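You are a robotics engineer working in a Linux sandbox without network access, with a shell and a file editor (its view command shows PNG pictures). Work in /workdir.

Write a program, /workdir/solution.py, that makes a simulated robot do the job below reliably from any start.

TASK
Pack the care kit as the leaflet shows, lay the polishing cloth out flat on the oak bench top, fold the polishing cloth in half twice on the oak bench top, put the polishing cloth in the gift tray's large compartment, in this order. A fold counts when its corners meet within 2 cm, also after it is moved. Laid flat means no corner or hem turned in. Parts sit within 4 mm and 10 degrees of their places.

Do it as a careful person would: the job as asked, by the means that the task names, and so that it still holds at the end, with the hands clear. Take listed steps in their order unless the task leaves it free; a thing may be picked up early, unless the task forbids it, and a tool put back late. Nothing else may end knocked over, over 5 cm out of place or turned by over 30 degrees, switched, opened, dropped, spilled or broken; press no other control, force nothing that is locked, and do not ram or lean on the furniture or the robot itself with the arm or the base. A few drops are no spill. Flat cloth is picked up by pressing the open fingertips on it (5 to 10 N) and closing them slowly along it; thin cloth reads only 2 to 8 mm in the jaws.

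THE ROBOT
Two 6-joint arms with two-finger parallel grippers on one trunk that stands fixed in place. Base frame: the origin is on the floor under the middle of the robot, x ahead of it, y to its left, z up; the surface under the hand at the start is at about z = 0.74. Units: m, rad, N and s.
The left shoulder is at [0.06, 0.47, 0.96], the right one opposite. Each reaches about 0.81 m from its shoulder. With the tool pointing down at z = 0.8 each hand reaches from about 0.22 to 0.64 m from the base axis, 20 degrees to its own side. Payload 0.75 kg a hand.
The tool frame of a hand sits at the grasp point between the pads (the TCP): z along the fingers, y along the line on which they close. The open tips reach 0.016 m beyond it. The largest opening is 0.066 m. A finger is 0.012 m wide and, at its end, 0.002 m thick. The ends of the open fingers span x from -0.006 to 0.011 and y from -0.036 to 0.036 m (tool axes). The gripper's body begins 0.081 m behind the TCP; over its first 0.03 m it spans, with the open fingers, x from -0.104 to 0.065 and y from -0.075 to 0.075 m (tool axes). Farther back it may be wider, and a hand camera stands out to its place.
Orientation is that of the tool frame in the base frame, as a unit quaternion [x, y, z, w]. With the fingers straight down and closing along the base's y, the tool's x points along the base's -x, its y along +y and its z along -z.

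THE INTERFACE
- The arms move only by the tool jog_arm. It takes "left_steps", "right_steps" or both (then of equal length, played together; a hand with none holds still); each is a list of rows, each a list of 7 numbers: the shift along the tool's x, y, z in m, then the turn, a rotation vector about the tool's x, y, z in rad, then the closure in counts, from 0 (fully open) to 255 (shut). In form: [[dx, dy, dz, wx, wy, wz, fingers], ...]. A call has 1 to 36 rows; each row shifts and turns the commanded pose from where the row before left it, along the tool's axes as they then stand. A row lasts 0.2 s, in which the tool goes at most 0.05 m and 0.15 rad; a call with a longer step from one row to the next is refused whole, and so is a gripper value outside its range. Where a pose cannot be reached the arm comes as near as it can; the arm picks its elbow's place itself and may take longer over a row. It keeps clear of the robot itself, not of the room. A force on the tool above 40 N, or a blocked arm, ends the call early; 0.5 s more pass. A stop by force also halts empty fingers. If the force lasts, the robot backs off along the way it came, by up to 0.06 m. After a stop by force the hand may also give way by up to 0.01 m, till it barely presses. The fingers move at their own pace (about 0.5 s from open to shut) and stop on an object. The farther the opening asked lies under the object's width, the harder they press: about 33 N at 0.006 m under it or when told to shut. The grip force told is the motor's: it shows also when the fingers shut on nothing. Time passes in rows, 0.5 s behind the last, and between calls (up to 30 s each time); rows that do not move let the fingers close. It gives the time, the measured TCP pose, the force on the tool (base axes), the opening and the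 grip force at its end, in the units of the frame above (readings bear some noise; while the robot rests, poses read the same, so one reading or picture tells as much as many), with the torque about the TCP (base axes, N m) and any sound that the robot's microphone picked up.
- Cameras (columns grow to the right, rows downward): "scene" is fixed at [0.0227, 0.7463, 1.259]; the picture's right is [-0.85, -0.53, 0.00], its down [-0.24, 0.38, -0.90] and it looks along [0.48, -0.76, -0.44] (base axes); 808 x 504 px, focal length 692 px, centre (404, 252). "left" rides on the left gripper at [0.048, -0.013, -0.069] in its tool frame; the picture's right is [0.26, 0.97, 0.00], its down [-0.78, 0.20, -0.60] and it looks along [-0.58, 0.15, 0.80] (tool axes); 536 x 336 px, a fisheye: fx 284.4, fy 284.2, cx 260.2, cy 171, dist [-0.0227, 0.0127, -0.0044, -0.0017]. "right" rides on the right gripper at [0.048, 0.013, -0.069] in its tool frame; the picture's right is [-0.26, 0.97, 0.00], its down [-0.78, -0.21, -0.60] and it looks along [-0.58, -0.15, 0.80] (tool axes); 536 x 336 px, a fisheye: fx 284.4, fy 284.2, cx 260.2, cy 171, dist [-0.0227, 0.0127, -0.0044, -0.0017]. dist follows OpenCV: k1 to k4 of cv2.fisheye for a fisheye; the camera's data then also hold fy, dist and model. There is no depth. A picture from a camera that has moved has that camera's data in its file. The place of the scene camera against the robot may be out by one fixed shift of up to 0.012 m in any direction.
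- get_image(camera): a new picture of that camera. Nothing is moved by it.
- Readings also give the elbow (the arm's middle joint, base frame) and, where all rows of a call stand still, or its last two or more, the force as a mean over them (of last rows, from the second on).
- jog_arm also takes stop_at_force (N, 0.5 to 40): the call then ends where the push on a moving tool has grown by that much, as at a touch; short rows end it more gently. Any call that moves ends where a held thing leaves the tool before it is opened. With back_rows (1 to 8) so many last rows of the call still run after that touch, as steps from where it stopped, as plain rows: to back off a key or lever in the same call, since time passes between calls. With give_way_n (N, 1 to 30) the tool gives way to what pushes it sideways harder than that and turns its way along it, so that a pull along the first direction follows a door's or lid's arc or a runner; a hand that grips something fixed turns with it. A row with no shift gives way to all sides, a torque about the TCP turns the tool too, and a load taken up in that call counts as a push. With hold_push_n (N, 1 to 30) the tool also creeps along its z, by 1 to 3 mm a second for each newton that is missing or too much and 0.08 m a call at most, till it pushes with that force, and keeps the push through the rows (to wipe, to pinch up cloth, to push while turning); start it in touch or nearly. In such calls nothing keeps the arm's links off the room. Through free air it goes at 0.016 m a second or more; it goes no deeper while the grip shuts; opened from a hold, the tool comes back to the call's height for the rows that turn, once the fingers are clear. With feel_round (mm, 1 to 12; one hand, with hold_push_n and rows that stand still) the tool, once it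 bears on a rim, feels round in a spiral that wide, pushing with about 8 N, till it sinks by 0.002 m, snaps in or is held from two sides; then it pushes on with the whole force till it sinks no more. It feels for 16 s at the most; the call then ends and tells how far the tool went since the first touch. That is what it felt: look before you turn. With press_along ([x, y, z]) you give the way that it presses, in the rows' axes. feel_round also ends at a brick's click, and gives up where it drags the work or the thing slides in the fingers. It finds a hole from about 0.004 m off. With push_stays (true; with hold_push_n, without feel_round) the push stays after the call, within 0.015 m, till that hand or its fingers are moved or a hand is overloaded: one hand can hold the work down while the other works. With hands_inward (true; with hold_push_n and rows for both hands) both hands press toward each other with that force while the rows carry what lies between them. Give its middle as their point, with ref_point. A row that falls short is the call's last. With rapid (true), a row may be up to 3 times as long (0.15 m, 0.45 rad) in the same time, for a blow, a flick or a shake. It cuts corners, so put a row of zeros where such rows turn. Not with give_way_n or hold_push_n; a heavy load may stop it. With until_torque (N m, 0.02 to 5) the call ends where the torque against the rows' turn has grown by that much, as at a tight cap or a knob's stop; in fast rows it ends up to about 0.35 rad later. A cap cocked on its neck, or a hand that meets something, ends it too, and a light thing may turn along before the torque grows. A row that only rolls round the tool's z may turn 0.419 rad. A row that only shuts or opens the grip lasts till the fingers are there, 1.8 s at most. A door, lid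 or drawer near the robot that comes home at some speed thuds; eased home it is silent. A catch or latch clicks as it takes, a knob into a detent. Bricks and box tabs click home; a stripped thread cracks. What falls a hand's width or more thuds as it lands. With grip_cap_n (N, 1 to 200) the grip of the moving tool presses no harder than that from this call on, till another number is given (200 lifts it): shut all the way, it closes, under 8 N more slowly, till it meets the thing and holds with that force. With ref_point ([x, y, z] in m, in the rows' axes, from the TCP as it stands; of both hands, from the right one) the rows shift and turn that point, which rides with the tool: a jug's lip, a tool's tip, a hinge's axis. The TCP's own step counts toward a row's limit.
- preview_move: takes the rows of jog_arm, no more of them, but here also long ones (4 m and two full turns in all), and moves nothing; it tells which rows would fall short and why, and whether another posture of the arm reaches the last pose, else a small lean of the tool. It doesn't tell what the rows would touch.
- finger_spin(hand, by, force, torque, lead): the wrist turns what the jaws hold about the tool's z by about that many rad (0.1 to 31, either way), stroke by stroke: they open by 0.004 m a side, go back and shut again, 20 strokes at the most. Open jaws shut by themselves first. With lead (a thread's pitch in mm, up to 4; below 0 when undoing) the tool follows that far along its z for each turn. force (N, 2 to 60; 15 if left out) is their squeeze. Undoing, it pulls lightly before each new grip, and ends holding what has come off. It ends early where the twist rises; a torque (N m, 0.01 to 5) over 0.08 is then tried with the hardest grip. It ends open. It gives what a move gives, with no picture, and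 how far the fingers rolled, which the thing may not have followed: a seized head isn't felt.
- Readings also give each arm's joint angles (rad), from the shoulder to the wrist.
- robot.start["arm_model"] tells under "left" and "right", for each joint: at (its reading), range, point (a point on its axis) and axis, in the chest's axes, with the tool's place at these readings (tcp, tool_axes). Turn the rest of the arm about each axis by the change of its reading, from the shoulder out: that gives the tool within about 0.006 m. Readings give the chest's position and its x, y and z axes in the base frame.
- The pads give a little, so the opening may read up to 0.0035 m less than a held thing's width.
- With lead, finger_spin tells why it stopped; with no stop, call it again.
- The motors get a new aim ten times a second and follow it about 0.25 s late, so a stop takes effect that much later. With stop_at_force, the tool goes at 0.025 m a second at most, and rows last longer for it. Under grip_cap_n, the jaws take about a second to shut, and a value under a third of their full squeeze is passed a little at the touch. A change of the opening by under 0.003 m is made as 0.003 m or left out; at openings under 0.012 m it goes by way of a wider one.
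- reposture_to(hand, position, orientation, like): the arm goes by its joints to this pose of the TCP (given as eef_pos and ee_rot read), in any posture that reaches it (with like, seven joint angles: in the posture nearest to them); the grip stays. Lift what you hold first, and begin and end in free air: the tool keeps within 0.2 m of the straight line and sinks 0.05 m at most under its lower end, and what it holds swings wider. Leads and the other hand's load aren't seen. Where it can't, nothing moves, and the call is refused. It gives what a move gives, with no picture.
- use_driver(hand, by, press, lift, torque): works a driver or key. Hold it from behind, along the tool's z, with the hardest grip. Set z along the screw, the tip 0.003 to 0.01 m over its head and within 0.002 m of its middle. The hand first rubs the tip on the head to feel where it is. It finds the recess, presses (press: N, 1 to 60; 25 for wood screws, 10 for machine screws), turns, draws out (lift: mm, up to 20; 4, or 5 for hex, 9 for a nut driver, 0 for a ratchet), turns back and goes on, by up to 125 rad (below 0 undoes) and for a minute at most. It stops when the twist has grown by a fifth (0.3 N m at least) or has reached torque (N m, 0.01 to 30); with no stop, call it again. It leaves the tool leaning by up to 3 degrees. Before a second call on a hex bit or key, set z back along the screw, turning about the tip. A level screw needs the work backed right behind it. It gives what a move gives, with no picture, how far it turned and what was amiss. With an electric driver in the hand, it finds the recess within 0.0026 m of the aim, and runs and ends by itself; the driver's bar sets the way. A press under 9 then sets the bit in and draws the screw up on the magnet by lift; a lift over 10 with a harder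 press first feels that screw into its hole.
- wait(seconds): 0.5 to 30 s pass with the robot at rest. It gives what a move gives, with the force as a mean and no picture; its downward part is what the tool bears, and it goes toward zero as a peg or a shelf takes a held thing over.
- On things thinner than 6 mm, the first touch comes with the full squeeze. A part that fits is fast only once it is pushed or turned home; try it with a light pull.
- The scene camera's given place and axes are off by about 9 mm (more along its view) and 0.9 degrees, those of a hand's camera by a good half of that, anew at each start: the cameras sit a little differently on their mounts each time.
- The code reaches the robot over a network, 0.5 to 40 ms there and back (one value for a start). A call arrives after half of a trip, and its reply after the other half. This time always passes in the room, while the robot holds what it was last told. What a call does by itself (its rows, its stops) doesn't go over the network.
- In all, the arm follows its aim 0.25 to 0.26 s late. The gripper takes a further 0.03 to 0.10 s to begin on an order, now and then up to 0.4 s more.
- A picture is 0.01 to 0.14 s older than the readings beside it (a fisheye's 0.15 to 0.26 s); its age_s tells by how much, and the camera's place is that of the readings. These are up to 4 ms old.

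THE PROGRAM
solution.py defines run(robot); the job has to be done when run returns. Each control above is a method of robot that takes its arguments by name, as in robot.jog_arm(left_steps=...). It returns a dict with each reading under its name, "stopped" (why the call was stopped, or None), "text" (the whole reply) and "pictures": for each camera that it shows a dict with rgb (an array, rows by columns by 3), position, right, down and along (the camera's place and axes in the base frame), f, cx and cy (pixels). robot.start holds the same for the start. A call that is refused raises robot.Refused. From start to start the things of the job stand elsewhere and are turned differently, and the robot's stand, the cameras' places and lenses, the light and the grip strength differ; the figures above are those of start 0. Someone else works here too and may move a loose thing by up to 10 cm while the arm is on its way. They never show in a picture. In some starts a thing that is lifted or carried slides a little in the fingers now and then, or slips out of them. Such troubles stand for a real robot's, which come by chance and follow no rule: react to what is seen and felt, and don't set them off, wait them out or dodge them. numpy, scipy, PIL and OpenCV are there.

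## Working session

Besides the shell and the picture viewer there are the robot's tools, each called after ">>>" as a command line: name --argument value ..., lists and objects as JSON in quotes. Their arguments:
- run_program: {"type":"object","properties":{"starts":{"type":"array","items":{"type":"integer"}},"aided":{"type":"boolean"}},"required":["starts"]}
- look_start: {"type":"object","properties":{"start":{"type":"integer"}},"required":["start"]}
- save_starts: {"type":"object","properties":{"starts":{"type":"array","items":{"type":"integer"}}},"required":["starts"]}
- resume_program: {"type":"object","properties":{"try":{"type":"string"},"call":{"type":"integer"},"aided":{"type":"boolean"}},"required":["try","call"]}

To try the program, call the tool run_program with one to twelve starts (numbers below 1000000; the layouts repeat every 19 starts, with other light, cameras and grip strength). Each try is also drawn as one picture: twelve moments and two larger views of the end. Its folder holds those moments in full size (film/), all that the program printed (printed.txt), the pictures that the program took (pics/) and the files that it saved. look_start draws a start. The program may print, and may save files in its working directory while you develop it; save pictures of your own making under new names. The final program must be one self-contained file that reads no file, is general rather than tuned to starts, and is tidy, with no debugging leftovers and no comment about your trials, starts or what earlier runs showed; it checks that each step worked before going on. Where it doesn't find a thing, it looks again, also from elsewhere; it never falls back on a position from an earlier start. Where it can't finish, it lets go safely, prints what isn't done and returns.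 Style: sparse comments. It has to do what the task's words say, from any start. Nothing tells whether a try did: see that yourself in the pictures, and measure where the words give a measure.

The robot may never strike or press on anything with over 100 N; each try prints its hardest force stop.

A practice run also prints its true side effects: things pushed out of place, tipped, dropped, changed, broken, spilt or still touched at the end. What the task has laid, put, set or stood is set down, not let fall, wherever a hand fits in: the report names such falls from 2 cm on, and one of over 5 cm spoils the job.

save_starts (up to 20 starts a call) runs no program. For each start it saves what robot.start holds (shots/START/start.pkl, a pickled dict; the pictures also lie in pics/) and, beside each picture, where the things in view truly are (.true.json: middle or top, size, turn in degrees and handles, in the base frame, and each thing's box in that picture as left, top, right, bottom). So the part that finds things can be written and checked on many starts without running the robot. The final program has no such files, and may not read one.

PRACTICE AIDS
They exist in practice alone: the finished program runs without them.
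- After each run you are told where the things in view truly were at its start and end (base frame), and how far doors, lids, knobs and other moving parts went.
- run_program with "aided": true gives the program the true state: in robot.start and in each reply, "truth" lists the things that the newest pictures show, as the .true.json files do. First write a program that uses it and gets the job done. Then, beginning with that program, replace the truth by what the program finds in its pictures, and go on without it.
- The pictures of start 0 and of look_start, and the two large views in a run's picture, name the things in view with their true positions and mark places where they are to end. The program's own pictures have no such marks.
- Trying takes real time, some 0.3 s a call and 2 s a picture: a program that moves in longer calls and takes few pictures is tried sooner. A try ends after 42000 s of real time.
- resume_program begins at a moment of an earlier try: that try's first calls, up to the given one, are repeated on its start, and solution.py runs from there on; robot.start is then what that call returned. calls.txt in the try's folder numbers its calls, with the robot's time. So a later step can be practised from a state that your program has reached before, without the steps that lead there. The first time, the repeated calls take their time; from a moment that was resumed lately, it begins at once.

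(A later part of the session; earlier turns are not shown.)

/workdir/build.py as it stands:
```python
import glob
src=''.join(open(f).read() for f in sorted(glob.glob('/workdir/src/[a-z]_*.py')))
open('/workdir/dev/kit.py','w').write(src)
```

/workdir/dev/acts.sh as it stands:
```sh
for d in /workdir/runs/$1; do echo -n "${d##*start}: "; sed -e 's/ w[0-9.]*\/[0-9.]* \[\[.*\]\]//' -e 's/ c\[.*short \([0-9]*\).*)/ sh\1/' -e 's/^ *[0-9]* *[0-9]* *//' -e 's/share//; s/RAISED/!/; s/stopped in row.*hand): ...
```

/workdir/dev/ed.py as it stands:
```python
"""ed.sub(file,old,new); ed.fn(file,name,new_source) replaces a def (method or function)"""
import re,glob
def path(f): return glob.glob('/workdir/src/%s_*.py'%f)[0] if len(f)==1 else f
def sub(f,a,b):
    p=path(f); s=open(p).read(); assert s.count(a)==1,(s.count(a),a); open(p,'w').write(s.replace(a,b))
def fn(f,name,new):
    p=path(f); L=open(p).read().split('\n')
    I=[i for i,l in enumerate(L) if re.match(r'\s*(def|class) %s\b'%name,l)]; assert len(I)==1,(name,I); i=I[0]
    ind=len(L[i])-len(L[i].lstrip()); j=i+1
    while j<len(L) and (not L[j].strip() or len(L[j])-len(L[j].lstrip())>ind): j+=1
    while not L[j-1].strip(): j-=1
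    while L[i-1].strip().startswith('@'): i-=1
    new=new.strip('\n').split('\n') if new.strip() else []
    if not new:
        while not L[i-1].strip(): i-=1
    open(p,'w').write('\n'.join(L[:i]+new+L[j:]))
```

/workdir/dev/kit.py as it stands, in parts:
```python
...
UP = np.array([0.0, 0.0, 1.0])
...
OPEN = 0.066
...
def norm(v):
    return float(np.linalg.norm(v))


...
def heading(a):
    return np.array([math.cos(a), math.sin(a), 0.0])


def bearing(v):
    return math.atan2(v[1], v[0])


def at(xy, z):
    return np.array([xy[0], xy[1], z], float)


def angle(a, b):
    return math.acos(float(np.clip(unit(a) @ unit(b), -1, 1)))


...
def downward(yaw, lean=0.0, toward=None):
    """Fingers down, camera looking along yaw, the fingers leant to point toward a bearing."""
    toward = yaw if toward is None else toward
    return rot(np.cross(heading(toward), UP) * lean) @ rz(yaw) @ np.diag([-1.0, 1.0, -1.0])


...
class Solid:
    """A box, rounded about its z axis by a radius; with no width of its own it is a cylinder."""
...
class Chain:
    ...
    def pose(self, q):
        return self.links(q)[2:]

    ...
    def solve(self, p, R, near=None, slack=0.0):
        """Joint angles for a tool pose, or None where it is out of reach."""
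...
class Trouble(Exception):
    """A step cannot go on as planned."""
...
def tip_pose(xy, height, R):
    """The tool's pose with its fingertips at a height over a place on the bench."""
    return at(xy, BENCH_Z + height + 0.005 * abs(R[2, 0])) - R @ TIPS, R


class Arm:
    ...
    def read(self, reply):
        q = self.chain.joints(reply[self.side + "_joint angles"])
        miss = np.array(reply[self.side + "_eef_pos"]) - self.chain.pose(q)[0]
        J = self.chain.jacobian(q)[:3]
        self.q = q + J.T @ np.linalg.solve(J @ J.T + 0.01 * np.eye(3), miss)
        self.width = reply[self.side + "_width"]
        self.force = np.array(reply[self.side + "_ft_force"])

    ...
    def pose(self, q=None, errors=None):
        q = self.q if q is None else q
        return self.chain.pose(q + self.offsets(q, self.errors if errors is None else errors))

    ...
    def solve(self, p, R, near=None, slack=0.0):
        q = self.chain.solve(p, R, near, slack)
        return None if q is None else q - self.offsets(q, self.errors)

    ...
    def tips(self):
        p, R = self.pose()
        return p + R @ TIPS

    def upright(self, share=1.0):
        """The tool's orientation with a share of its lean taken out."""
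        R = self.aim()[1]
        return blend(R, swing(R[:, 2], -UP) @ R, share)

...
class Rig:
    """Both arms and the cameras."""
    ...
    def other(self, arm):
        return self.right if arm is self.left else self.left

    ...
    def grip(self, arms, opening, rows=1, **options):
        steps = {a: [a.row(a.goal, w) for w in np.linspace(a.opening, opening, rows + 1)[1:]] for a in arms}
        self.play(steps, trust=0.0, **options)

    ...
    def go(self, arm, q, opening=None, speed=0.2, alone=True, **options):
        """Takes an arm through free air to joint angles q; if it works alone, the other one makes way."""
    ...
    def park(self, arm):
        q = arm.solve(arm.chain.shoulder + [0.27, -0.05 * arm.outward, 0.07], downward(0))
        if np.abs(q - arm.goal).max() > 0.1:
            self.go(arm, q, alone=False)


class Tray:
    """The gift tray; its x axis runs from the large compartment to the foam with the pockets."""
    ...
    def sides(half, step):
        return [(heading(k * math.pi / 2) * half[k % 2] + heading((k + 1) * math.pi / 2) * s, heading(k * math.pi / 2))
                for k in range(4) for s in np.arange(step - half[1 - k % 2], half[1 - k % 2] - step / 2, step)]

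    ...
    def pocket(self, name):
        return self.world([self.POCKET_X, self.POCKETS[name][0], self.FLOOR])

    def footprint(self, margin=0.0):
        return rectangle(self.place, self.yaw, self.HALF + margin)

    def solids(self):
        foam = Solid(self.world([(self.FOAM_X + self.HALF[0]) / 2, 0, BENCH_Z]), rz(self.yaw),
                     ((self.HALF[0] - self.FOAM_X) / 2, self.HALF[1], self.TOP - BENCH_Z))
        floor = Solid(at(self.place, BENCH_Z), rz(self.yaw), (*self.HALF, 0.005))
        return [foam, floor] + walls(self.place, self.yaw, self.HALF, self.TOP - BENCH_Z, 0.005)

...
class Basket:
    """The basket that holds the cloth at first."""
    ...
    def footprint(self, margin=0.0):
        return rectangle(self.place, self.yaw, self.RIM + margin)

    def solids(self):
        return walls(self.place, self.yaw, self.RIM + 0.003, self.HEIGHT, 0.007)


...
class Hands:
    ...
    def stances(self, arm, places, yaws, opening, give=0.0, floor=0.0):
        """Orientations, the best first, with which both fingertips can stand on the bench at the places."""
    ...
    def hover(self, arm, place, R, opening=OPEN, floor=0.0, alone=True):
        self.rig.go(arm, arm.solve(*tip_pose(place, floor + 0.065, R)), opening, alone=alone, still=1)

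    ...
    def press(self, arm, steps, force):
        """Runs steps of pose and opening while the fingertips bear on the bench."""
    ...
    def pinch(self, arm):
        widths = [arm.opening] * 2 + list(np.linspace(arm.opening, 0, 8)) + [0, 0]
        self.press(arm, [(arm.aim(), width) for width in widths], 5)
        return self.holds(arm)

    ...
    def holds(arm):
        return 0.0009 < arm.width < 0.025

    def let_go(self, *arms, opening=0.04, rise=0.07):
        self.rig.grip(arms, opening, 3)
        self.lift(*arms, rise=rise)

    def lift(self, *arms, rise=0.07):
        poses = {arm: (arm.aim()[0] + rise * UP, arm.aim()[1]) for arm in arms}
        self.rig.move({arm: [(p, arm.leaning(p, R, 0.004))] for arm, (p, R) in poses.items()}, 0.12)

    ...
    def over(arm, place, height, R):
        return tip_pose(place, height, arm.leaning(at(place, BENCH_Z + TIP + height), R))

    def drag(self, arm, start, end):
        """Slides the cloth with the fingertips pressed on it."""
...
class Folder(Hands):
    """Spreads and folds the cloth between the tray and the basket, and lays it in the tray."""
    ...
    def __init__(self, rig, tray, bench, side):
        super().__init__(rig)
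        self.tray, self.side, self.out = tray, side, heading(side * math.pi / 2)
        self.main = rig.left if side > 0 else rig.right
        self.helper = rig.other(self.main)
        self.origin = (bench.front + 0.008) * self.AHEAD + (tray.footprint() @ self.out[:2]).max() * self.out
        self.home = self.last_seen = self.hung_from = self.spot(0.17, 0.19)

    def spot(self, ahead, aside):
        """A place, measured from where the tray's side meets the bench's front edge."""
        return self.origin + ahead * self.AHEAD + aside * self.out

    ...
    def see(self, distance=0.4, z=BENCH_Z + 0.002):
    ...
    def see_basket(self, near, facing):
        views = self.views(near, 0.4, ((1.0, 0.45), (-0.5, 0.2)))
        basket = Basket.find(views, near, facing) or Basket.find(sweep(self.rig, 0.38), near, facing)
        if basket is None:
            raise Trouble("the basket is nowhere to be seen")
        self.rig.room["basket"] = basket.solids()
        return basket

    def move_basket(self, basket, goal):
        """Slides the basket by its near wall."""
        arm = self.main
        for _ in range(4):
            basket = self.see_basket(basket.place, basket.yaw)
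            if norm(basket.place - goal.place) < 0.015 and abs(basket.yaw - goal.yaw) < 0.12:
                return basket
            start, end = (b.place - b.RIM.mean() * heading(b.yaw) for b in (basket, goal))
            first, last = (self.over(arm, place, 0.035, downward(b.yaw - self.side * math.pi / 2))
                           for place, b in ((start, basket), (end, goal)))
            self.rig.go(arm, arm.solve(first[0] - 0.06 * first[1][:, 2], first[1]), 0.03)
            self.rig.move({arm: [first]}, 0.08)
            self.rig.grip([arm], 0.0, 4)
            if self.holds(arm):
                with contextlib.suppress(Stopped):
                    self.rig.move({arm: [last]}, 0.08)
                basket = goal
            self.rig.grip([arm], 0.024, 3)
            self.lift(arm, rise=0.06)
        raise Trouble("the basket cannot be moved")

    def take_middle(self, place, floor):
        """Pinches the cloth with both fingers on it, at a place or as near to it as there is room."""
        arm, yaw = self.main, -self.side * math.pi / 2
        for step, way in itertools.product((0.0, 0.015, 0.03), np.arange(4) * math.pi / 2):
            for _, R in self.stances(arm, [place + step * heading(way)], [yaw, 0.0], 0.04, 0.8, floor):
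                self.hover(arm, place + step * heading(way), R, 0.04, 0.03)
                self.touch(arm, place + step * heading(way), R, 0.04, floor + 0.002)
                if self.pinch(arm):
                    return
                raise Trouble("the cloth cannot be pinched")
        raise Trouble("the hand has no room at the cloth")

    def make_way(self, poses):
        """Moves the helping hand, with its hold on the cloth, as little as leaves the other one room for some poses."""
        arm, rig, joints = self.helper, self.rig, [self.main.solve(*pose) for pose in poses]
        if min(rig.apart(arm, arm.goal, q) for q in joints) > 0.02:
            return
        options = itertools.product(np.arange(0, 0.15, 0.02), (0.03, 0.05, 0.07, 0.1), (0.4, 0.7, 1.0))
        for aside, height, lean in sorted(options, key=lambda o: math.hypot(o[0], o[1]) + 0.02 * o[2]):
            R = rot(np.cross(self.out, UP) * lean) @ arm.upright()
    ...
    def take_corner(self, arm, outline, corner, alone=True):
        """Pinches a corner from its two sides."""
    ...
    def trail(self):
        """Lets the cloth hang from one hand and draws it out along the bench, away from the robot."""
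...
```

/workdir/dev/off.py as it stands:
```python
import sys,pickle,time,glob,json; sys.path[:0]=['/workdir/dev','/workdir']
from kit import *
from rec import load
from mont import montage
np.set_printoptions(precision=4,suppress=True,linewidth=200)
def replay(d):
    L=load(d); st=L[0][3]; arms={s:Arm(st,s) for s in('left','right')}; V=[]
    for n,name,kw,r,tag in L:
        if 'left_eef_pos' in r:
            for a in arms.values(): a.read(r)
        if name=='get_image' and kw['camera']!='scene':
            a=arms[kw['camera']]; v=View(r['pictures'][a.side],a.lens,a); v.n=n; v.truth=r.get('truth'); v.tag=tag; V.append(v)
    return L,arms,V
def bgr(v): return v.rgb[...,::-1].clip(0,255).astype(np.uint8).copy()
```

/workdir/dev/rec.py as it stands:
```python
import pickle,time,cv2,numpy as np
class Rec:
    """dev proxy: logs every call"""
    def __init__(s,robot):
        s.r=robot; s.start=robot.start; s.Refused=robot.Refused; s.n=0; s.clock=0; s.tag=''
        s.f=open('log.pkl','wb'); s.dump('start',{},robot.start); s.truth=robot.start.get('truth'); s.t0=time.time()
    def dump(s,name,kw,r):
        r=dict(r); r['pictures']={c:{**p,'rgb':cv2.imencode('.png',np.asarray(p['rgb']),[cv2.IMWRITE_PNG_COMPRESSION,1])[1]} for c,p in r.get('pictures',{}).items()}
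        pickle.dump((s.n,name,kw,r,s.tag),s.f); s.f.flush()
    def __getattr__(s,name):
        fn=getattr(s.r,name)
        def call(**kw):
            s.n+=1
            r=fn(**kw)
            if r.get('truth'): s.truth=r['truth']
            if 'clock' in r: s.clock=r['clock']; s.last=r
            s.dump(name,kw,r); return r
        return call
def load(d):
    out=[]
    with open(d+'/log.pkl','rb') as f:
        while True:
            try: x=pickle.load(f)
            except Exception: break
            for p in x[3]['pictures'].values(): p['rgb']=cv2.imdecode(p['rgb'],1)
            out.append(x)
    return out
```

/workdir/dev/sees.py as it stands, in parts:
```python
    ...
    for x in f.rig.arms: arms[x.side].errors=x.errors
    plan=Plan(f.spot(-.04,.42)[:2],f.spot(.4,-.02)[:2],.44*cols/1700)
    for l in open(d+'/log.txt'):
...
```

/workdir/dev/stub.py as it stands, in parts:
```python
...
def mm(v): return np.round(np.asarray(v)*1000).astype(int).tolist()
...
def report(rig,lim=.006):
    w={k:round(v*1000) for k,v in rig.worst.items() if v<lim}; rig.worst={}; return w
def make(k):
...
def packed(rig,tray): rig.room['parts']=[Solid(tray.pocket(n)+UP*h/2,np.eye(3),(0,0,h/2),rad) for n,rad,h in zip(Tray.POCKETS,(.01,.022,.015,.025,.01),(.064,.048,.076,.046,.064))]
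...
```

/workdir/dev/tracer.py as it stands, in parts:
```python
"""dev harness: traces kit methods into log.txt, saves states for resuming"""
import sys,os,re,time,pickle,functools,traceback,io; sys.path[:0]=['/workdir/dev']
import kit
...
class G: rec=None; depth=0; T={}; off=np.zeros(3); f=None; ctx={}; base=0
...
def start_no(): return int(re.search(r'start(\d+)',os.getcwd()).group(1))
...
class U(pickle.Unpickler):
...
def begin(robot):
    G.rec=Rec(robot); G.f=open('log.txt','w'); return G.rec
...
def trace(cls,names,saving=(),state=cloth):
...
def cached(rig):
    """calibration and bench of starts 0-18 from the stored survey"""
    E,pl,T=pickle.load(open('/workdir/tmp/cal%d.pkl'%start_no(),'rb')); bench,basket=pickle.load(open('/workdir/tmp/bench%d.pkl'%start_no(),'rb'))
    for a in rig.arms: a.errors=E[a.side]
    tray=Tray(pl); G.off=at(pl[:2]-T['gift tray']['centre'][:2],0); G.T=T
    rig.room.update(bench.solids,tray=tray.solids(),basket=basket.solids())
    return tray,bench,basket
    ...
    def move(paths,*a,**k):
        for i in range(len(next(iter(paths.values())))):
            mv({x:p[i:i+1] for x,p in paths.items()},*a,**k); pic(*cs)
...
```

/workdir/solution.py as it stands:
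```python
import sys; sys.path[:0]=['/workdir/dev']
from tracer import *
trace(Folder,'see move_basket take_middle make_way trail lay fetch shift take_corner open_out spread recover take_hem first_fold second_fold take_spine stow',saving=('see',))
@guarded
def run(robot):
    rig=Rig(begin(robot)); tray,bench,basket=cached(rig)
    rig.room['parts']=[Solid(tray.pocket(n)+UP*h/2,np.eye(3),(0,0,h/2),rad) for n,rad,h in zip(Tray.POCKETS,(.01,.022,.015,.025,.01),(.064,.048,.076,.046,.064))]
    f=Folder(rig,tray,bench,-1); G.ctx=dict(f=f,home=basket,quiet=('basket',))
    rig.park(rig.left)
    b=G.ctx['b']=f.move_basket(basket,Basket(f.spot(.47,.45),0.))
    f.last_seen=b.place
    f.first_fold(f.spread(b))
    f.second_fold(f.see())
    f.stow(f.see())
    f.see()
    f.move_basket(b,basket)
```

View /workdir/tmp/m.png

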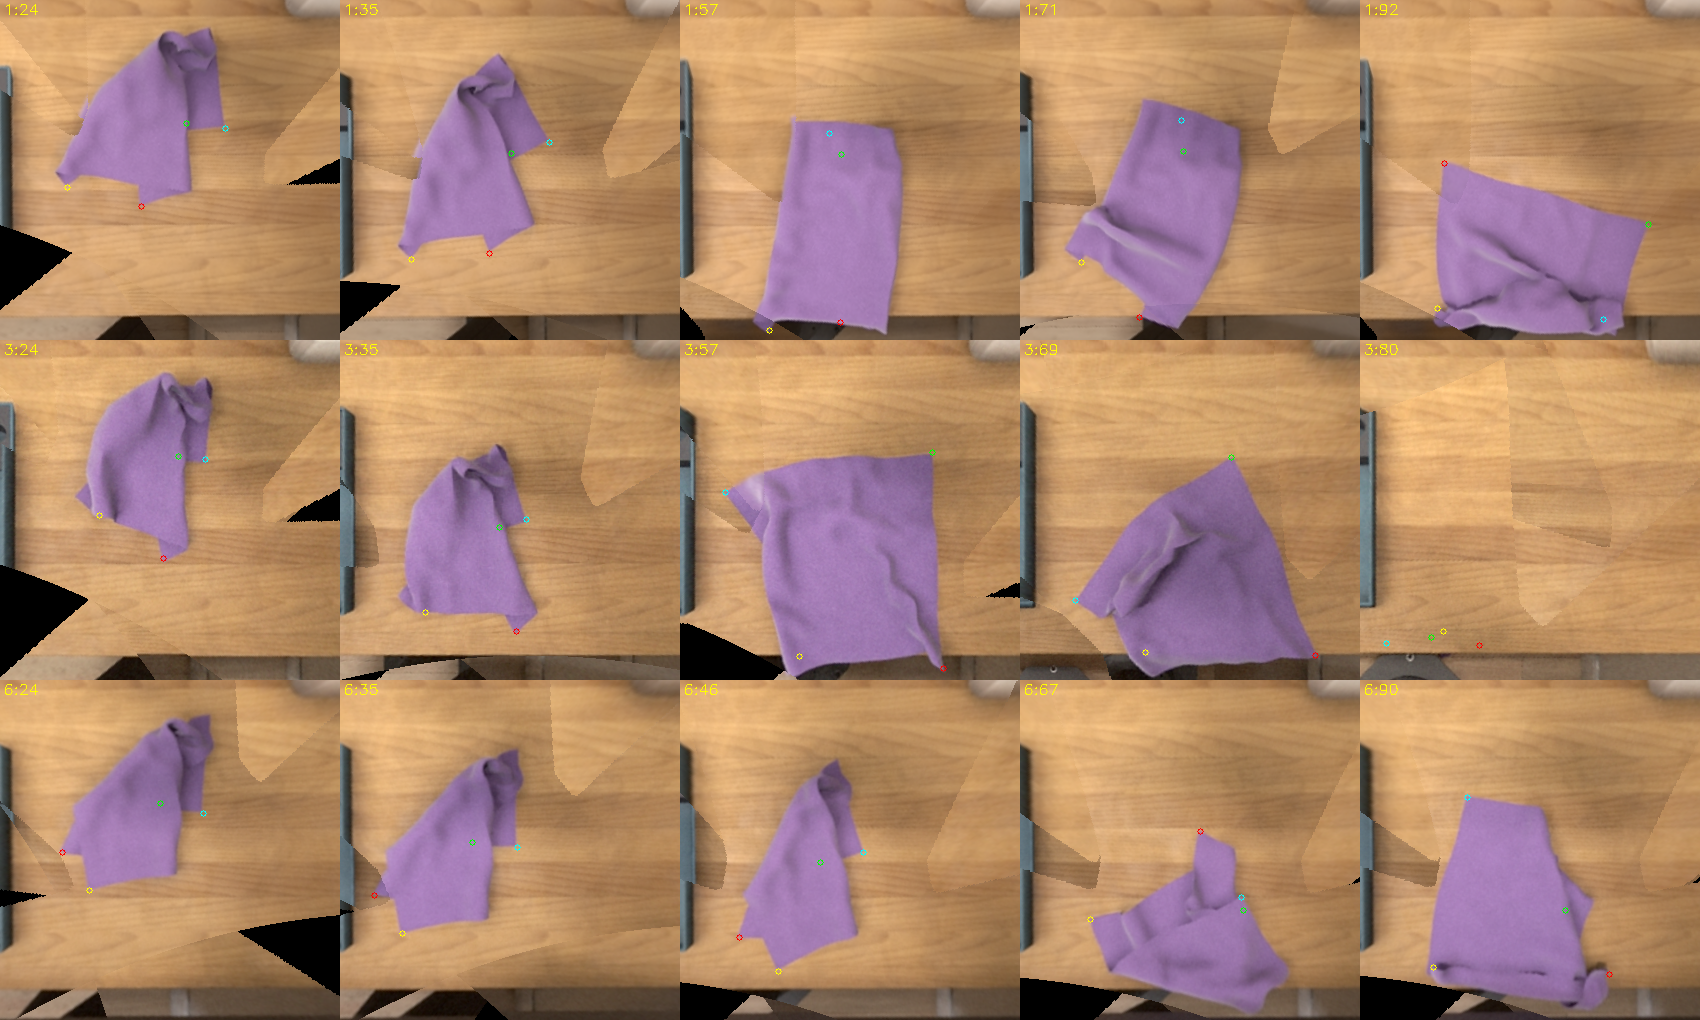

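```bash
cd /workdir
cat > tmp/e.py <<'E'
import sys; sys.path[:0]=['/workdir/dev']; from ed import *
fn('l','move_basket','''
    def move_basket(self, basket, goal):
        """Slides the basket by the wall that faced the robot at first; turns it where there is room."""
        def hold(place, yaw):
            return self.over(arm, place - Basket.RIM.mean() * heading(yaw), 0.035, downward(yaw - self.side * math.pi / 2))
        arm = self.main
        for _ in range(4):
            basket = self.see_basket(basket.place, basket.yaw)
            if norm(basket.place - goal.place) < 0.015 and abs(basket.yaw - goal.yaw) < 0.12:
                return basket
            p, R = hold(basket.place, basket.yaw)
            self.rig.go(arm, arm.solve(p - 0.06 * R[:, 2], R), 0.03)
            self.rig.move({arm: [(p, R)]}, 0.08)
            self.rig.grip([arm], 0.0, 4)
            if self.holds(arm):
                path = []
                for t in np.linspace(0, 1, 7)[1:]:
                    step = Basket(basket.place + t * (goal.place - basket.place), basket.yaw + t * (goal.yaw - basket.yaw))
                    excess = (step.footprint() @ self.out[:2]).max() + 0.012 - self.wall
                    path.append(hold(step.place - (t < 1) * max(0.0, excess) * self.out, step.yaw))
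                with contextlib.suppress(Stopped):
                    self.rig.move({arm: path}, 0.08)
                yaw = bearing(-arm.pose()[1][:, 0]) + self.side * math.pi / 2
                basket = Basket(at(arm.tips(), 0) + Basket.RIM.mean() * heading(yaw), yaw)
            self.rig.grip([arm], 0.024, 3)
            self.lift(arm, rise=0.06)
        raise Trouble("the basket cannot be moved")

    def lift_out(self, basket, outline, sense, to):
        """Lifts the cloth's corner that lies in a corner of the basket over the wall."""
        arm, outward = self.main, heading(basket.yaw + math.pi + sense * math.pi / 4)
        tip, leave = basket.place + 0.118 * outward, -heading(basket.yaw)
        for depth in np.arange(0.025, 0.06, 0.004):
            place = tip - depth * outward
            for _, R in self.stances(arm, [place], sorted([bearing(outward), bearing(-outward)], key=abs), 0.04, 0.0, 0.005):
                self.hover(arm, place, R, 0.04, 0.03)
                self.touch(arm, place, R, 0.04, 0.005)
                if not self.pinch(arm):
                    raise Trouble("the cloth cannot be pinched in the basket")
                rim = place + ((basket.place - place) @ leave + Basket.RIM.mean()) * leave
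                self.rig.move({arm: [self.over(arm, p, height, arm.upright(t)) for p, height, t in (
                    (place, 0.1, 0), (rim + 0.05 * leave, 0.1, 0.5), (to + 0.012 * leave, 0.03, 1), (to, 0.008, 1))]}, 0.1, trust=1)
                return self.let_go(arm)
        raise Trouble("the hand has no room in the basket")
''')
sub('l',"        self.helper = rig.other(self.main)\n","        self.helper, self.wall = rig.other(self.main), side * bench.sides[side]\n")
E
python3 tmp/e.py && python3 build.py && cat > dev/x2.py <<'E'
import sys; sys.path[:0]=['/workdir/dev']
from tracer import *
trace(Folder,'see move_basket lift_out drag lay take_hem',saving=('see',))
def seq(f,b,see):
    leave=-heading(b.yaw); al=np.cross(UP,leave); rim=b.place+.095*leave
    A,B=rim+.075*leave-.075*al,rim+.11*leave+.115*al
    f.last_seen=rim
    see(); f.lift_out(b,None,-1,A); see(); f.lift_out(b,None,1,B); see()
    A2=rim+.2*leave-.115*al; f.drag(f.main,A,A2); see()
    B2=rim+.29*leave+.11*al; f.drag(f.main,B,B2); see()
    f.drag(f.main,A2,rim+.33*leave-.115*al); see()
@guarded
def run(robot):
    rig=Rig(begin(robot)); tray,bench,basket=cached(rig)
    rig.room['parts']=[Solid(tray.pocket(n)+UP*h/2,np.eye(3),(0,0,h/2),rad) for n,rad,h in zip(Tray.POCKETS,(.01,.022,.015,.025,.01),(.064,.048,.076,.046,.064))]
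    f=Folder(rig,tray,bench,-1); G.ctx=dict(f=f,home=basket,quiet=('basket',))
    rig.park(rig.left)
    b=G.ctx['b']=f.move_basket(basket,Basket(f.spot(.17,.48),-math.pi/2))
    seq(f,b,f.see)
E
cp dev/x2.py solution.py; cat > tmp/t.py <<'E'
import sys; sys.path[:0]=['/workdir/dev']
from stub import *
src=open('dev/x2.py').read(); exec(src[src.index('def seq'):src.index('@guarded')])
t=Folder.touch
def touch(s,arm,place,R,*a): print(mm(place-b.place),round(angle(R[:,2],-UP),2),end=' '); t(s,arm,place,R,*a)
Folder.touch=touch
for k in (1,3,6,16):
  rig,tray,bench,basket=make(k); packed(rig,tray); f=Folder(rig,tray,bench,-1); b=Basket(f.spot(.17,.48),-math.pi/2)
  def sb(p,y): x=Basket(p,y); rig.room['basket']=x.solids(); return x
  f.see_basket=sb
  try: rig.park(rig.left); f.move_basket(basket,b); report(rig); seq(f,b,lambda:0); print(report(rig)); f.move_basket(b,basket)
  except Trouble as e: print(e,getattr(Arm,'why',''))
E
python3 tmp/t.py
```

```text
[63, 63, 0] 0.7 [-63, 63, 0] 0.6 [75, 170, 0] 0.0 [-115, 205, 0] 0.0 [115, 295, 0] 0.2 {}
[63, 63, 0] 0.7 [-63, 63, 0] 0.6 [75, 170, 0] 0.0 [-115, 205, 0] 0.0 [115, 295, 0] 0.2 {}
[63, 63, 0] 0.6 [-63, 63, 0] 0.6 [75, 170, 0] 0.0 [-115, 205, 0] 0.0 [115, 295, 0] 0.0 {}
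[63, 63, 0] 0.7 [-63, 63, 0] 0.6 [75, 170, 0] 0.0 [-115, 205, 0] 0.0 [115, 295, 0] 0.2 {}
```

>>> run_program --starts '[1,6]' --aided true

```text
start 1: the program ran to its end; ended at 165 s after 80 calls; force stops 0; side effects: care basket was pushed out of place; picture: runs/040_start1/film.png
truly, at the start (base frame, m): silver dip jar middle [0.44, 0.313, 0.769], turned 39.0 degrees; gem wash bottle middle [0.545, 0.292, 0.786], turned 25.0 degrees; rouge stick middle [0.502, 0.267, 0.78], turned -91.0 degrees; polish stick middle [0.381, 0.28, 0.78], turned 82.0 degrees; buffing block middle [0.295, 0.286, 0.771], turned -71.0 degrees; polishing cloth middle [0.577, -0.387, 0.759], its own corners [[0.698, -0.346, 0.781], [0.531, -0.275, 0.745], [0.455, -0.415, 0.745], [0.626, -0.478, 0.747]], 41% lying open; oak bench top top [0.645, 0.085, 0.74], turned -90.0 degrees; gift tray's large compartment top [0.396, 0.085, 0.745], turned -90.0 degrees; gift tray middle [0.43, 0.085, 0.753], turned -90.0 degrees; care goods board middle [0.435, 0.267, 0.744], turned -91.0 degrees; small basket middle [0.574, -0.384, 0.77], turned -119.0 degrees
truly, at the end (base frame, m): silver dip jar middle [0.44, 0.313, 0.769], turned 39.0 degrees; gem wash bottle middle [0.545, 0.292, 0.786], turned 25.0 degrees; rouge stick middle [0.502, 0.267, 0.78], turned -91.0 degrees; polish stick middle [0.381, 0.28, 0.78], turned 82.0 degrees; buffing block middle [0.295, 0.286, 0.771], turned -71.0 degrees; polishing cloth middle [0.348, -0.206, 0.751], its own corners [[0.323, -0.353, 0.748], [0.431, -0.165, 0.747], [0.302, -0.112, 0.741], [0.295, -0.269, 0.741]], 42% lying open; oak bench top top [0.645, 0.085, 0.74], turned -90.0 degrees; gift tray's large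 compartment top [0.396, 0.085, 0.745], turned -90.0 degrees; care goods board middle [0.435, 0.267, 0.744], turned -91.0 degrees; gift tray middle [0.43, 0.085, 0.753], turned -90.0 degrees; teal t-shirt middle [0.627, 0.63, 0.766], its own corners (two of the hem, then the upper outer ends) [[0.604, 0.685, 0.746], [0.651, 0.66, 0.742], [0.593, 0.621, 0.741], [0.773, 0.632, 0.747]], the middle of its top edge [0.665, 0.591, 0.742], 20% lying open

start 6: the program ran to its end; ended at 159 s after 78 calls; force stops 0; side effects: care basket was pushed out of place; picture: runs/040_start6/film.png
truly, at the start (base frame, m): silver dip jar middle [0.398, 0.268, 0.772], turned -91.0 degrees; gem wash bottle middle [0.582, 0.235, 0.757], turned -102.0 degrees; rouge stick middle [0.452, 0.318, 0.772], turned 114.0 degrees; polish stick middle [0.323, 0.208, 0.768], turned 129.0 degrees; buffing block middle [0.283, 0.32, 0.768], turned -52.0 degrees; polishing cloth middle [0.525, -0.379, 0.759], its own corners [[0.608, -0.282, 0.781], [0.429, -0.306, 0.745], [0.435, -0.466, 0.745], [0.614, -0.431, 0.747]], 40% lying open; oak bench top top [0.595, 0.085, 0.74], turned -90.0 degrees; gift tray's large compartment top [0.346, 0.085, 0.745], turned -90.0 degrees; gift tray middle [0.38, 0.085, 0.753], turned -90.0 degrees; care goods board middle [0.394, 0.268, 0.744], turned -91.0 degrees; care kit leaflet middle [0.736, 0.131, 0.873], turned -79.0 degrees; small basket middle [0.522, -0.378, 0.77], turned -88.0 degrees
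truly, at the end (base frame, m): silver dip jar middle [0.398, 0.268, 0.772], turned -91.0 degrees; gem wash bottle middle [0.582, 0.235, 0.757], turned -102.0 degrees; rouge stick middle [0.452, 0.318, 0.772], turned 114.0 degrees; polish stick middle [0.323, 0.208, 0.768], turned 129.0 degrees; buffing block middle [0.283, 0.32, 0.768], turned -52.0 degrees; polishing cloth middle [0.278, -0.21, 0.75], its own corners [[0.26, -0.384, 0.741], [0.385, -0.197, 0.741], [0.245, -0.137, 0.741], [0.225, -0.26, 0.741]], 47% lying open; oak bench top top [0.595, 0.085, 0.74], turned -90.0 degrees; gift tray's large compartment top [0.346, 0.085, 0.745], turned -90.0 degrees; care goods board middle [0.394, 0.268, 0.744], turned -91.0 degrees; gift tray middle [0.38, 0.085, 0.753], turned -90.0 degrees; teal t-shirt middle [0.577, 0.63, 0.766], its own corners (two of the hem, then the upper outer ends) [[0.554, 0.685, 0.746], [0.601, 0.66, 0.742], [0.543, 0.621, 0.741], [0.723, 0.632, 0.747]], the middle of its top edge [0.615, 0.591, 0.742], 20% lying open
```

```bash
cd /workdir; sh dev/acts.sh '040_*' | cut -c1-2500; sed -i 's/plan=Plan(f.spot(-.04,.42)\[:2\],f.spot(.4,-.02)\[:2\],.44\*cols\/1700)/plan=Plan(f.spot(-.03,.58)[:2],f.spot(.37,-.02)[:2],.6*cols\/1700)/' dev/sees.py; python3 dev/sees.py '040_*' 0 6 4
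```

```text
1: move_basket@1 [426, -500] -90 0.41;see@13 0.44 sh77 0.41;lift_out@19 0.42;see@26 0.40 sh111 0.42;lift_out@30 0.38;see@37 0.39 sh102 0.38;drag@45 right 0.38;see@50 0.39 sh92 0.38;drag@56 right 0.42;see@61 0.38 sh101 0.42;drag@69 right 0.42;see@74 0.38 sh102 0.42;
6: move_basket@1 [364, -500] -90 0.41;see@13 0.46 sh76 0.41;lift_out@19 0.43;see@26 0.43 sh108 0.43;lift_out@32 0.37;see@39 0.38 sh98 0.37;drag@43 right 0.37;see@48 0.37 sh101 0.37;drag@54 right 0.47;see@59 0.44 sh80 0.47;drag@67 right 0.47;see@72 0.44 sh79 0.47;
```

View /workdir/tmp/m.png

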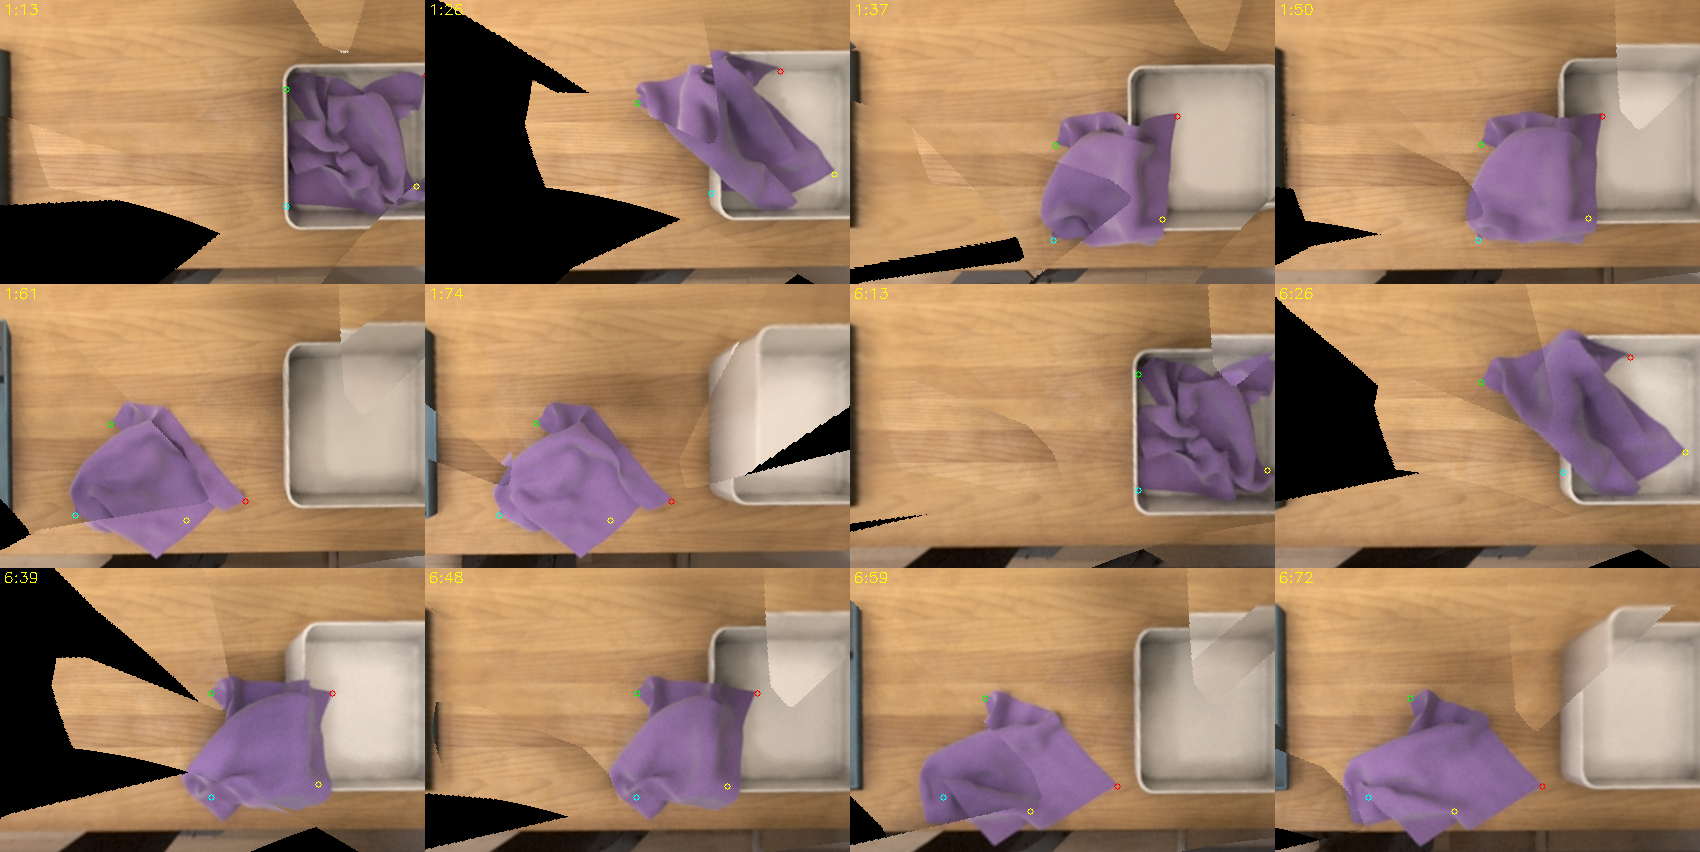

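```bash
cd /workdir
cat > dev/x2.py <<'E'
import sys; sys.path[:0]=['/workdir/dev']
from tracer import *
def turn(f,c,goal,by):
    arm=f.main; y0=bearing(c-arm.chain.shoulder)-by/2
    f.hover(arm,c,downward(y0),OPEN); f.touch(arm,c,downward(y0),OPEN)
    f.press(arm,[(tip_pose(c+t*(goal-c),.003,downward(y0+t*by)),OPEN) for t in np.r_[0,0,np.linspace(0,1,20),1]],3); f.lift(arm); f.last_seen=goal
Folder.turn=turn
trace(Folder,'see move_basket lift_out drag lay take_hem turn take_corner trail',saving=('see',))
@guarded
def run(robot):
    rig=Rig(begin(robot)); tray,bench,basket=cached(rig); k=start_no()
    f=Folder(rig,tray,bench,-1); G.ctx=dict(f=f,home=basket,quiet=('basket',)); arm=f.main
    rig.park(rig.left)
    b=G.ctx['b']=f.move_basket(basket,Basket(f.spot(.19,.48),-math.pi/2))
    leave=-heading(b.yaw); rim=b.place+.095*leave
    if k%2: P,R=b.place+.05*leave,downward(0)
    else: P,R=b.place+.072*leave,downward(math.pi/2,.4)
    f.hover(arm,P,R,.04,.03); f.touch(arm,P,R,.04,.007); f.pinch(arm)
    rig.move({arm:[f.over(arm,p,h,R) for p,h in ((P,.08),(rim+.04*leave,.08),(rim+.12*leave,.03),(rim+.3*leave,.02),(rim+.3*leave,.012))]},.1); f.let_go(arm)
    f.last_seen=rim+.2*leave; o=f.see()
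    f.turn(o.centre,f.spot(.2,.2),-1.57); o=f.see()
    f.hung_from=o.centre+[.1,0,0]
    for i in range(2):
        c=max(o.corners,key=lambda c:norm(c.place-f.hung_from)+.1*c.score)
        f.take_corner(arm,o,c); f.trail(); o=f.see()
E
cp dev/x2.py solution.py
```

```text
(no output)
```

>>> run_program --starts '[1,2,3,4]' --aided true

```text
start 1: the program ran to its end; ended at 162 s after 71 calls; force stops 0; side effects: care basket was pushed out of place; picture: runs/041_start1/film.png
truly, at the start (base frame, m): silver dip jar middle [0.44, 0.313, 0.769], turned 39.0 degrees; gem wash bottle middle [0.545, 0.292, 0.786], turned 25.0 degrees; rouge stick middle [0.502, 0.267, 0.78], turned -91.0 degrees; polish stick middle [0.381, 0.28, 0.78], turned 82.0 degrees; buffing block middle [0.295, 0.286, 0.771], turned -71.0 degrees; polishing cloth middle [0.577, -0.387, 0.759], its own corners [[0.698, -0.346, 0.781], [0.531, -0.275, 0.745], [0.455, -0.415, 0.745], [0.626, -0.478, 0.747]], 41% lying open; oak bench top top [0.645, 0.085, 0.74], turned -90.0 degrees; gift tray's large compartment top [0.396, 0.085, 0.745], turned -90.0 degrees; gift tray middle [0.43, 0.085, 0.753], turned -90.0 degrees; care goods board middle [0.435, 0.267, 0.744], turned -91.0 degrees; small basket middle [0.574, -0.384, 0.77], turned -119.0 degrees
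truly, at the end (base frame, m): silver dip jar middle [0.44, 0.313, 0.769], turned 39.0 degrees; gem wash bottle middle [0.545, 0.292, 0.786], turned 25.0 degrees; rouge stick middle [0.502, 0.267, 0.78], turned -91.0 degrees; polish stick middle [0.381, 0.28, 0.78], turned 82.0 degrees; buffing block middle [0.295, 0.286, 0.771], turned -71.0 degrees; polishing cloth middle [0.473, -0.172, 0.75], its own corners [[0.322, -0.088, 0.741], [0.495, -0.177, 0.742], [0.581, -0.277, 0.747], [0.437, -0.169, 0.743]], 46% lying open; oak bench top top [0.645, 0.085, 0.74], turned -90.0 degrees; gift tray's large compartment top [0.396, 0.085, 0.745], turned -90.0 degrees; care goods board middle [0.435, 0.267, 0.744], turned -91.0 degrees; gift tray middle [0.43, 0.085, 0.753], turned -90.0 degrees; teal t-shirt middle [0.627, 0.63, 0.766], its own corners (two of the hem, then the upper outer ends) [[0.604, 0.685, 0.746], [0.651, 0.66, 0.742], [0.593, 0.621, 0.741], [0.773, 0.632, 0.747]], the middle of its top edge [0.665, 0.591, 0.742], 20% lying open

start 2: the program ran to its end; ended at 148 s after 69 calls; force stops 0; side effects: care basket was pushed out of place; picture: runs/041_start2/film.png
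truly, at the start (base frame, m): silver dip jar middle [0.404, 0.24, 0.772], turned 163.0 degrees; gem wash bottle middle [0.562, 0.265, 0.786], turned -90.0 degrees; rouge stick middle [0.507, 0.265, 0.78], turned -90.0 degrees; polish stick middle [0.352, 0.351, 0.75], turned -180.0 degrees; buffing block middle [0.305, 0.242, 0.771], turned -4.0 degrees; polishing cloth middle [0.484, -0.341, 0.759], its own corners [[0.559, -0.238, 0.781], [0.382, -0.275, 0.745], [0.4, -0.434, 0.745], [0.576, -0.387, 0.747]], 41% lying open; oak bench top top [0.645, 0.085, 0.74], turned -90.0 degrees; gift tray's large compartment top [0.396, 0.085, 0.745], turned -90.0 degrees; gift tray middle [0.43, 0.085, 0.753], turned -90.0 degrees; care goods board middle [0.44, 0.265, 0.744], turned -90.0 degrees; small basket middle [0.48, -0.34, 0.77], turned -84.0 degrees
truly, at the end (base frame, m): silver dip jar middle [0.404, 0.24, 0.772], turned 163.0 degrees; gem wash bottle middle [0.562, 0.265, 0.786], turned -90.0 degrees; rouge stick middle [0.507, 0.265, 0.78], turned -90.0 degrees; polish stick middle [0.352, 0.351, 0.75], turned -180.0 degrees; buffing block middle [0.305, 0.242, 0.771], turned -4.0 degrees; polishing cloth middle [0.533, -0.177, 0.757], its own corners [[0.441, -0.124, 0.743], [0.516, -0.155, 0.779], [0.564, -0.205, 0.758], [0.433, -0.132, 0.741]], 23% lying open; oak bench top top [0.645, 0.085, 0.74], turned -90.0 degrees; gift tray's large compartment top [0.396, 0.085, 0.745], turned -90.0 degrees; care goods board middle [0.44, 0.265, 0.744], turned -90.0 degrees; gift tray middle [0.43, 0.085, 0.753], turned -90.0 degrees; teal t-shirt middle [0.627, 0.63, 0.766], its own corners (two of the hem, then the upper outer ends) [[0.604, 0.685, 0.746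], [0.651, 0.66, 0.742], [0.593, 0.621, 0.741], [0.773, 0.632, 0.747]], the middle of its top edge [0.665, 0.591, 0.742], 20% lying open

start 3: the program ran to its end; ended at 164 s after 71 calls; force stops 0; side effects: care basket was pushed out of place; picture: runs/041_start3/film.png
truly, at the start (base frame, m): silver dip jar middle [0.446, 0.293, 0.772], turned 47.0 degrees; gem wash bottle middle [0.625, 0.213, 0.778], turned 59.0 degrees; rouge stick middle [0.556, 0.27, 0.78], turned -42.0 degrees; polish stick middle [0.342, 0.206, 0.77], turned -174.0 degrees; buffing block middle [0.355, 0.333, 0.751], turned 110.0 degrees; polishing cloth middle [0.482, -0.459, 0.759], its own corners [[0.591, -0.393, 0.781], [0.413, -0.36, 0.745], [0.369, -0.514, 0.745], [0.55, -0.537, 0.747]], 40% lying open; oak bench top top [0.645, 0.085, 0.74], turned -90.0 degrees; gift tray's large compartment top [0.396, 0.085, 0.745], turned -90.0 degrees; gift tray middle [0.43, 0.085, 0.753], turned -90.0 degrees; small basket middle [0.479, -0.457, 0.77], turned -106.0 degrees; teal t-shirt middle [0.627, 0.63, 0.766], its own corners (two of the hem, then the upper outer ends) [[0.604, 0.685, 0.746], [0.651, 0.66, 0.742], [0.593, 0.621, 0.741], [0.773, 0.632, 0.747]], the middle of its top edge [0.665, 0.591, 0.742], 20% lying open
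truly, at the end (base frame, m): silver dip jar middle [0.446, 0.293, 0.772], turned 47.0 degrees; gem wash bottle middle [0.625, 0.213, 0.778], turned 59.0 degrees; rouge stick middle [0.556, 0.27, 0.78], turned -42.0 degrees; polish stick middle [0.342, 0.206, 0.77], turned -174.0 degrees; buffing block middle [0.355, 0.333, 0.751], turned 110.0 degrees; polishing cloth middle [0.484, -0.194, 0.75], its own corners [[0.413, -0.179, 0.741], [0.59, -0.251, 0.748], [0.43, -0.173, 0.742], [0.314, -0.183, 0.749]], 49% lying open; oak bench top top [0.645, 0.085, 0.74], turned -90.0 degrees; gift tray's large compartment top [0.396, 0.085, 0.745], turned -90.0 degrees; care goods board middle [0.44, 0.265, 0.744], turned -90.0 degrees; gift tray middle [0.43, 0.085, 0.753], turned -90.0 degrees; teal t-shirt middle [0.627, 0.63, 0.766], its own corners (two of the hem, then the upper outer ends) [[0.604, 0.685, 0.746], [0.651, 0.66, 0.742], [0.593, 0.621, 0.741], [0.773, 0.632, 0.747]], the middle of its top edge [0.665, 0.591, 0.742], 20% lying open

start 4: the program ran to its end; ended at 148 s after 69 calls; force stops 0; side effects: care basket was pushed out of place; picture: runs/041_start4/film.png
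truly, at the start (base frame, m): silver dip jar middle [0.443, 0.265, 0.772], turned -90.0 degrees; gem wash bottle middle [0.636, 0.238, 0.755], turned 85.0 degrees; rouge stick middle [0.386, 0.287, 0.78], turned -91.0 degrees; polish stick middle [0.538, 0.344, 0.75], turned -180.0 degrees; buffing block middle [0.326, 0.265, 0.771], turned -90.0 degrees; polishing cloth middle [0.523, -0.386, 0.759], its own corners [[0.632, -0.319, 0.781], [0.454, -0.287, 0.745], [0.411, -0.441, 0.745], [0.592, -0.463, 0.747]], 40% lying open; oak bench top top [0.645, 0.085, 0.74], turned -90.0 degrees; gift tray's large compartment top [0.396, 0.085, 0.745], turned -90.0 degrees; gift tray middle [0.43, 0.085, 0.753], turned -90.0 degrees; care goods board middle [0.44, 0.265, 0.744], turned -90.0 degrees; small basket middle [0.52, -0.384, 0.77], turned -106.0 degrees
truly, at the end (base frame, m): silver dip jar middle [0.443, 0.265, 0.772], turned -90.0 degrees; gem wash bottle middle [0.636, 0.238, 0.755], turned 85.0 degrees; rouge stick middle [0.386, 0.287, 0.78], turned -91.0 degrees; polish stick middle [0.538, 0.344, 0.75], turned -180.0 degrees; buffing block middle [0.326, 0.265, 0.771], turned -90.0 degrees; polishing cloth middle [0.491, -0.177, 0.752], its own corners [[0.396, -0.133, 0.745], [0.535, -0.243, 0.741], [0.461, -0.206, 0.752], [0.354, -0.087, 0.748]], 40% lying open; oak bench top top [0.645, 0.085, 0.74], turned -90.0 degrees; gift tray's large compartment top [0.396, 0.085, 0.745], turned -90.0 degrees; care goods board middle [0.44, 0.265, 0.744], turned -90.0 degrees; gift tray middle [0.43, 0.085, 0.753], turned -90.0 degrees; teal t-shirt middle [0.627, 0.63, 0.766], its own corners (two of the hem, then the upper outer ends) [[0.604, 0.685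, 0.746], [0.651, 0.66, 0.742], [0.593, 0.621, 0.741], [0.773, 0.632, 0.747]], the middle of its top edge [0.665, 0.591, 0.742], 20% lying open
```

```bash
cd /workdir; sh dev/acts.sh '041_*' | cut -c1-500; sed -i 's/f.spot(-.03,.58)\[:2\],f.spot(.37,-.02)\[:2\],.6\*cols\/1700/f.spot(-.04,.42)[:2],f.spot(.4,-.02)[:2],.44*cols\/1700/' dev/sees.py; python3 dev/sees.py '041_*' 0 4 8
```

```text
1: move_basket@1 [446, -499] -89 0.40;see@22 0.37 sh115 0.40;turn@28 0.41;see@33 0.38 sh96 0.41;take_corner@39 right 0.40;trail@44 0.43;see@49 0.41 sh114 0.43;take_corner@55 right 0.39;trail@60 0.46;see@65 0.43 sh112 0.46;
2: move_basket@1 [440, -501] -89 0.41;see@20 0.42 sh109 0.46;turn@26 0.46;see@31 0.42 sh96 0.46;take_corner@37 right 0.43;trail@42 0.34;see@47 0.30 sh159 0.34;take_corner@53 right 0.31;trail@58 0.23;see@63 0.21 sh133 0.23;
3: near left walls -6;move_basket@1 [436, -504] -90 0.41;see@22 0.50 sh115 0.55;turn@28 0.50;see@33 0.45 sh137 0.50;take_corner@39 right 0.46;trail@44 0.45;see@49 0.42 sh143 0.45;take_corner@55 right 0.41;trail@60 0.49;see@65 0.46 sh145 0.49;
4: move_basket@1 [436, -497] -90 0.41;see@20 0.49 sh126 0.52;turn@26 0.51;see@31 0.47 sh117 0.51;take_corner@37 right 0.49;trail@42 0.38;see@47 0.34 sh148 0.38;take_corner@53 right 0.34;trail@58 0.40;see@63 0.38 sh135 0.40;
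```

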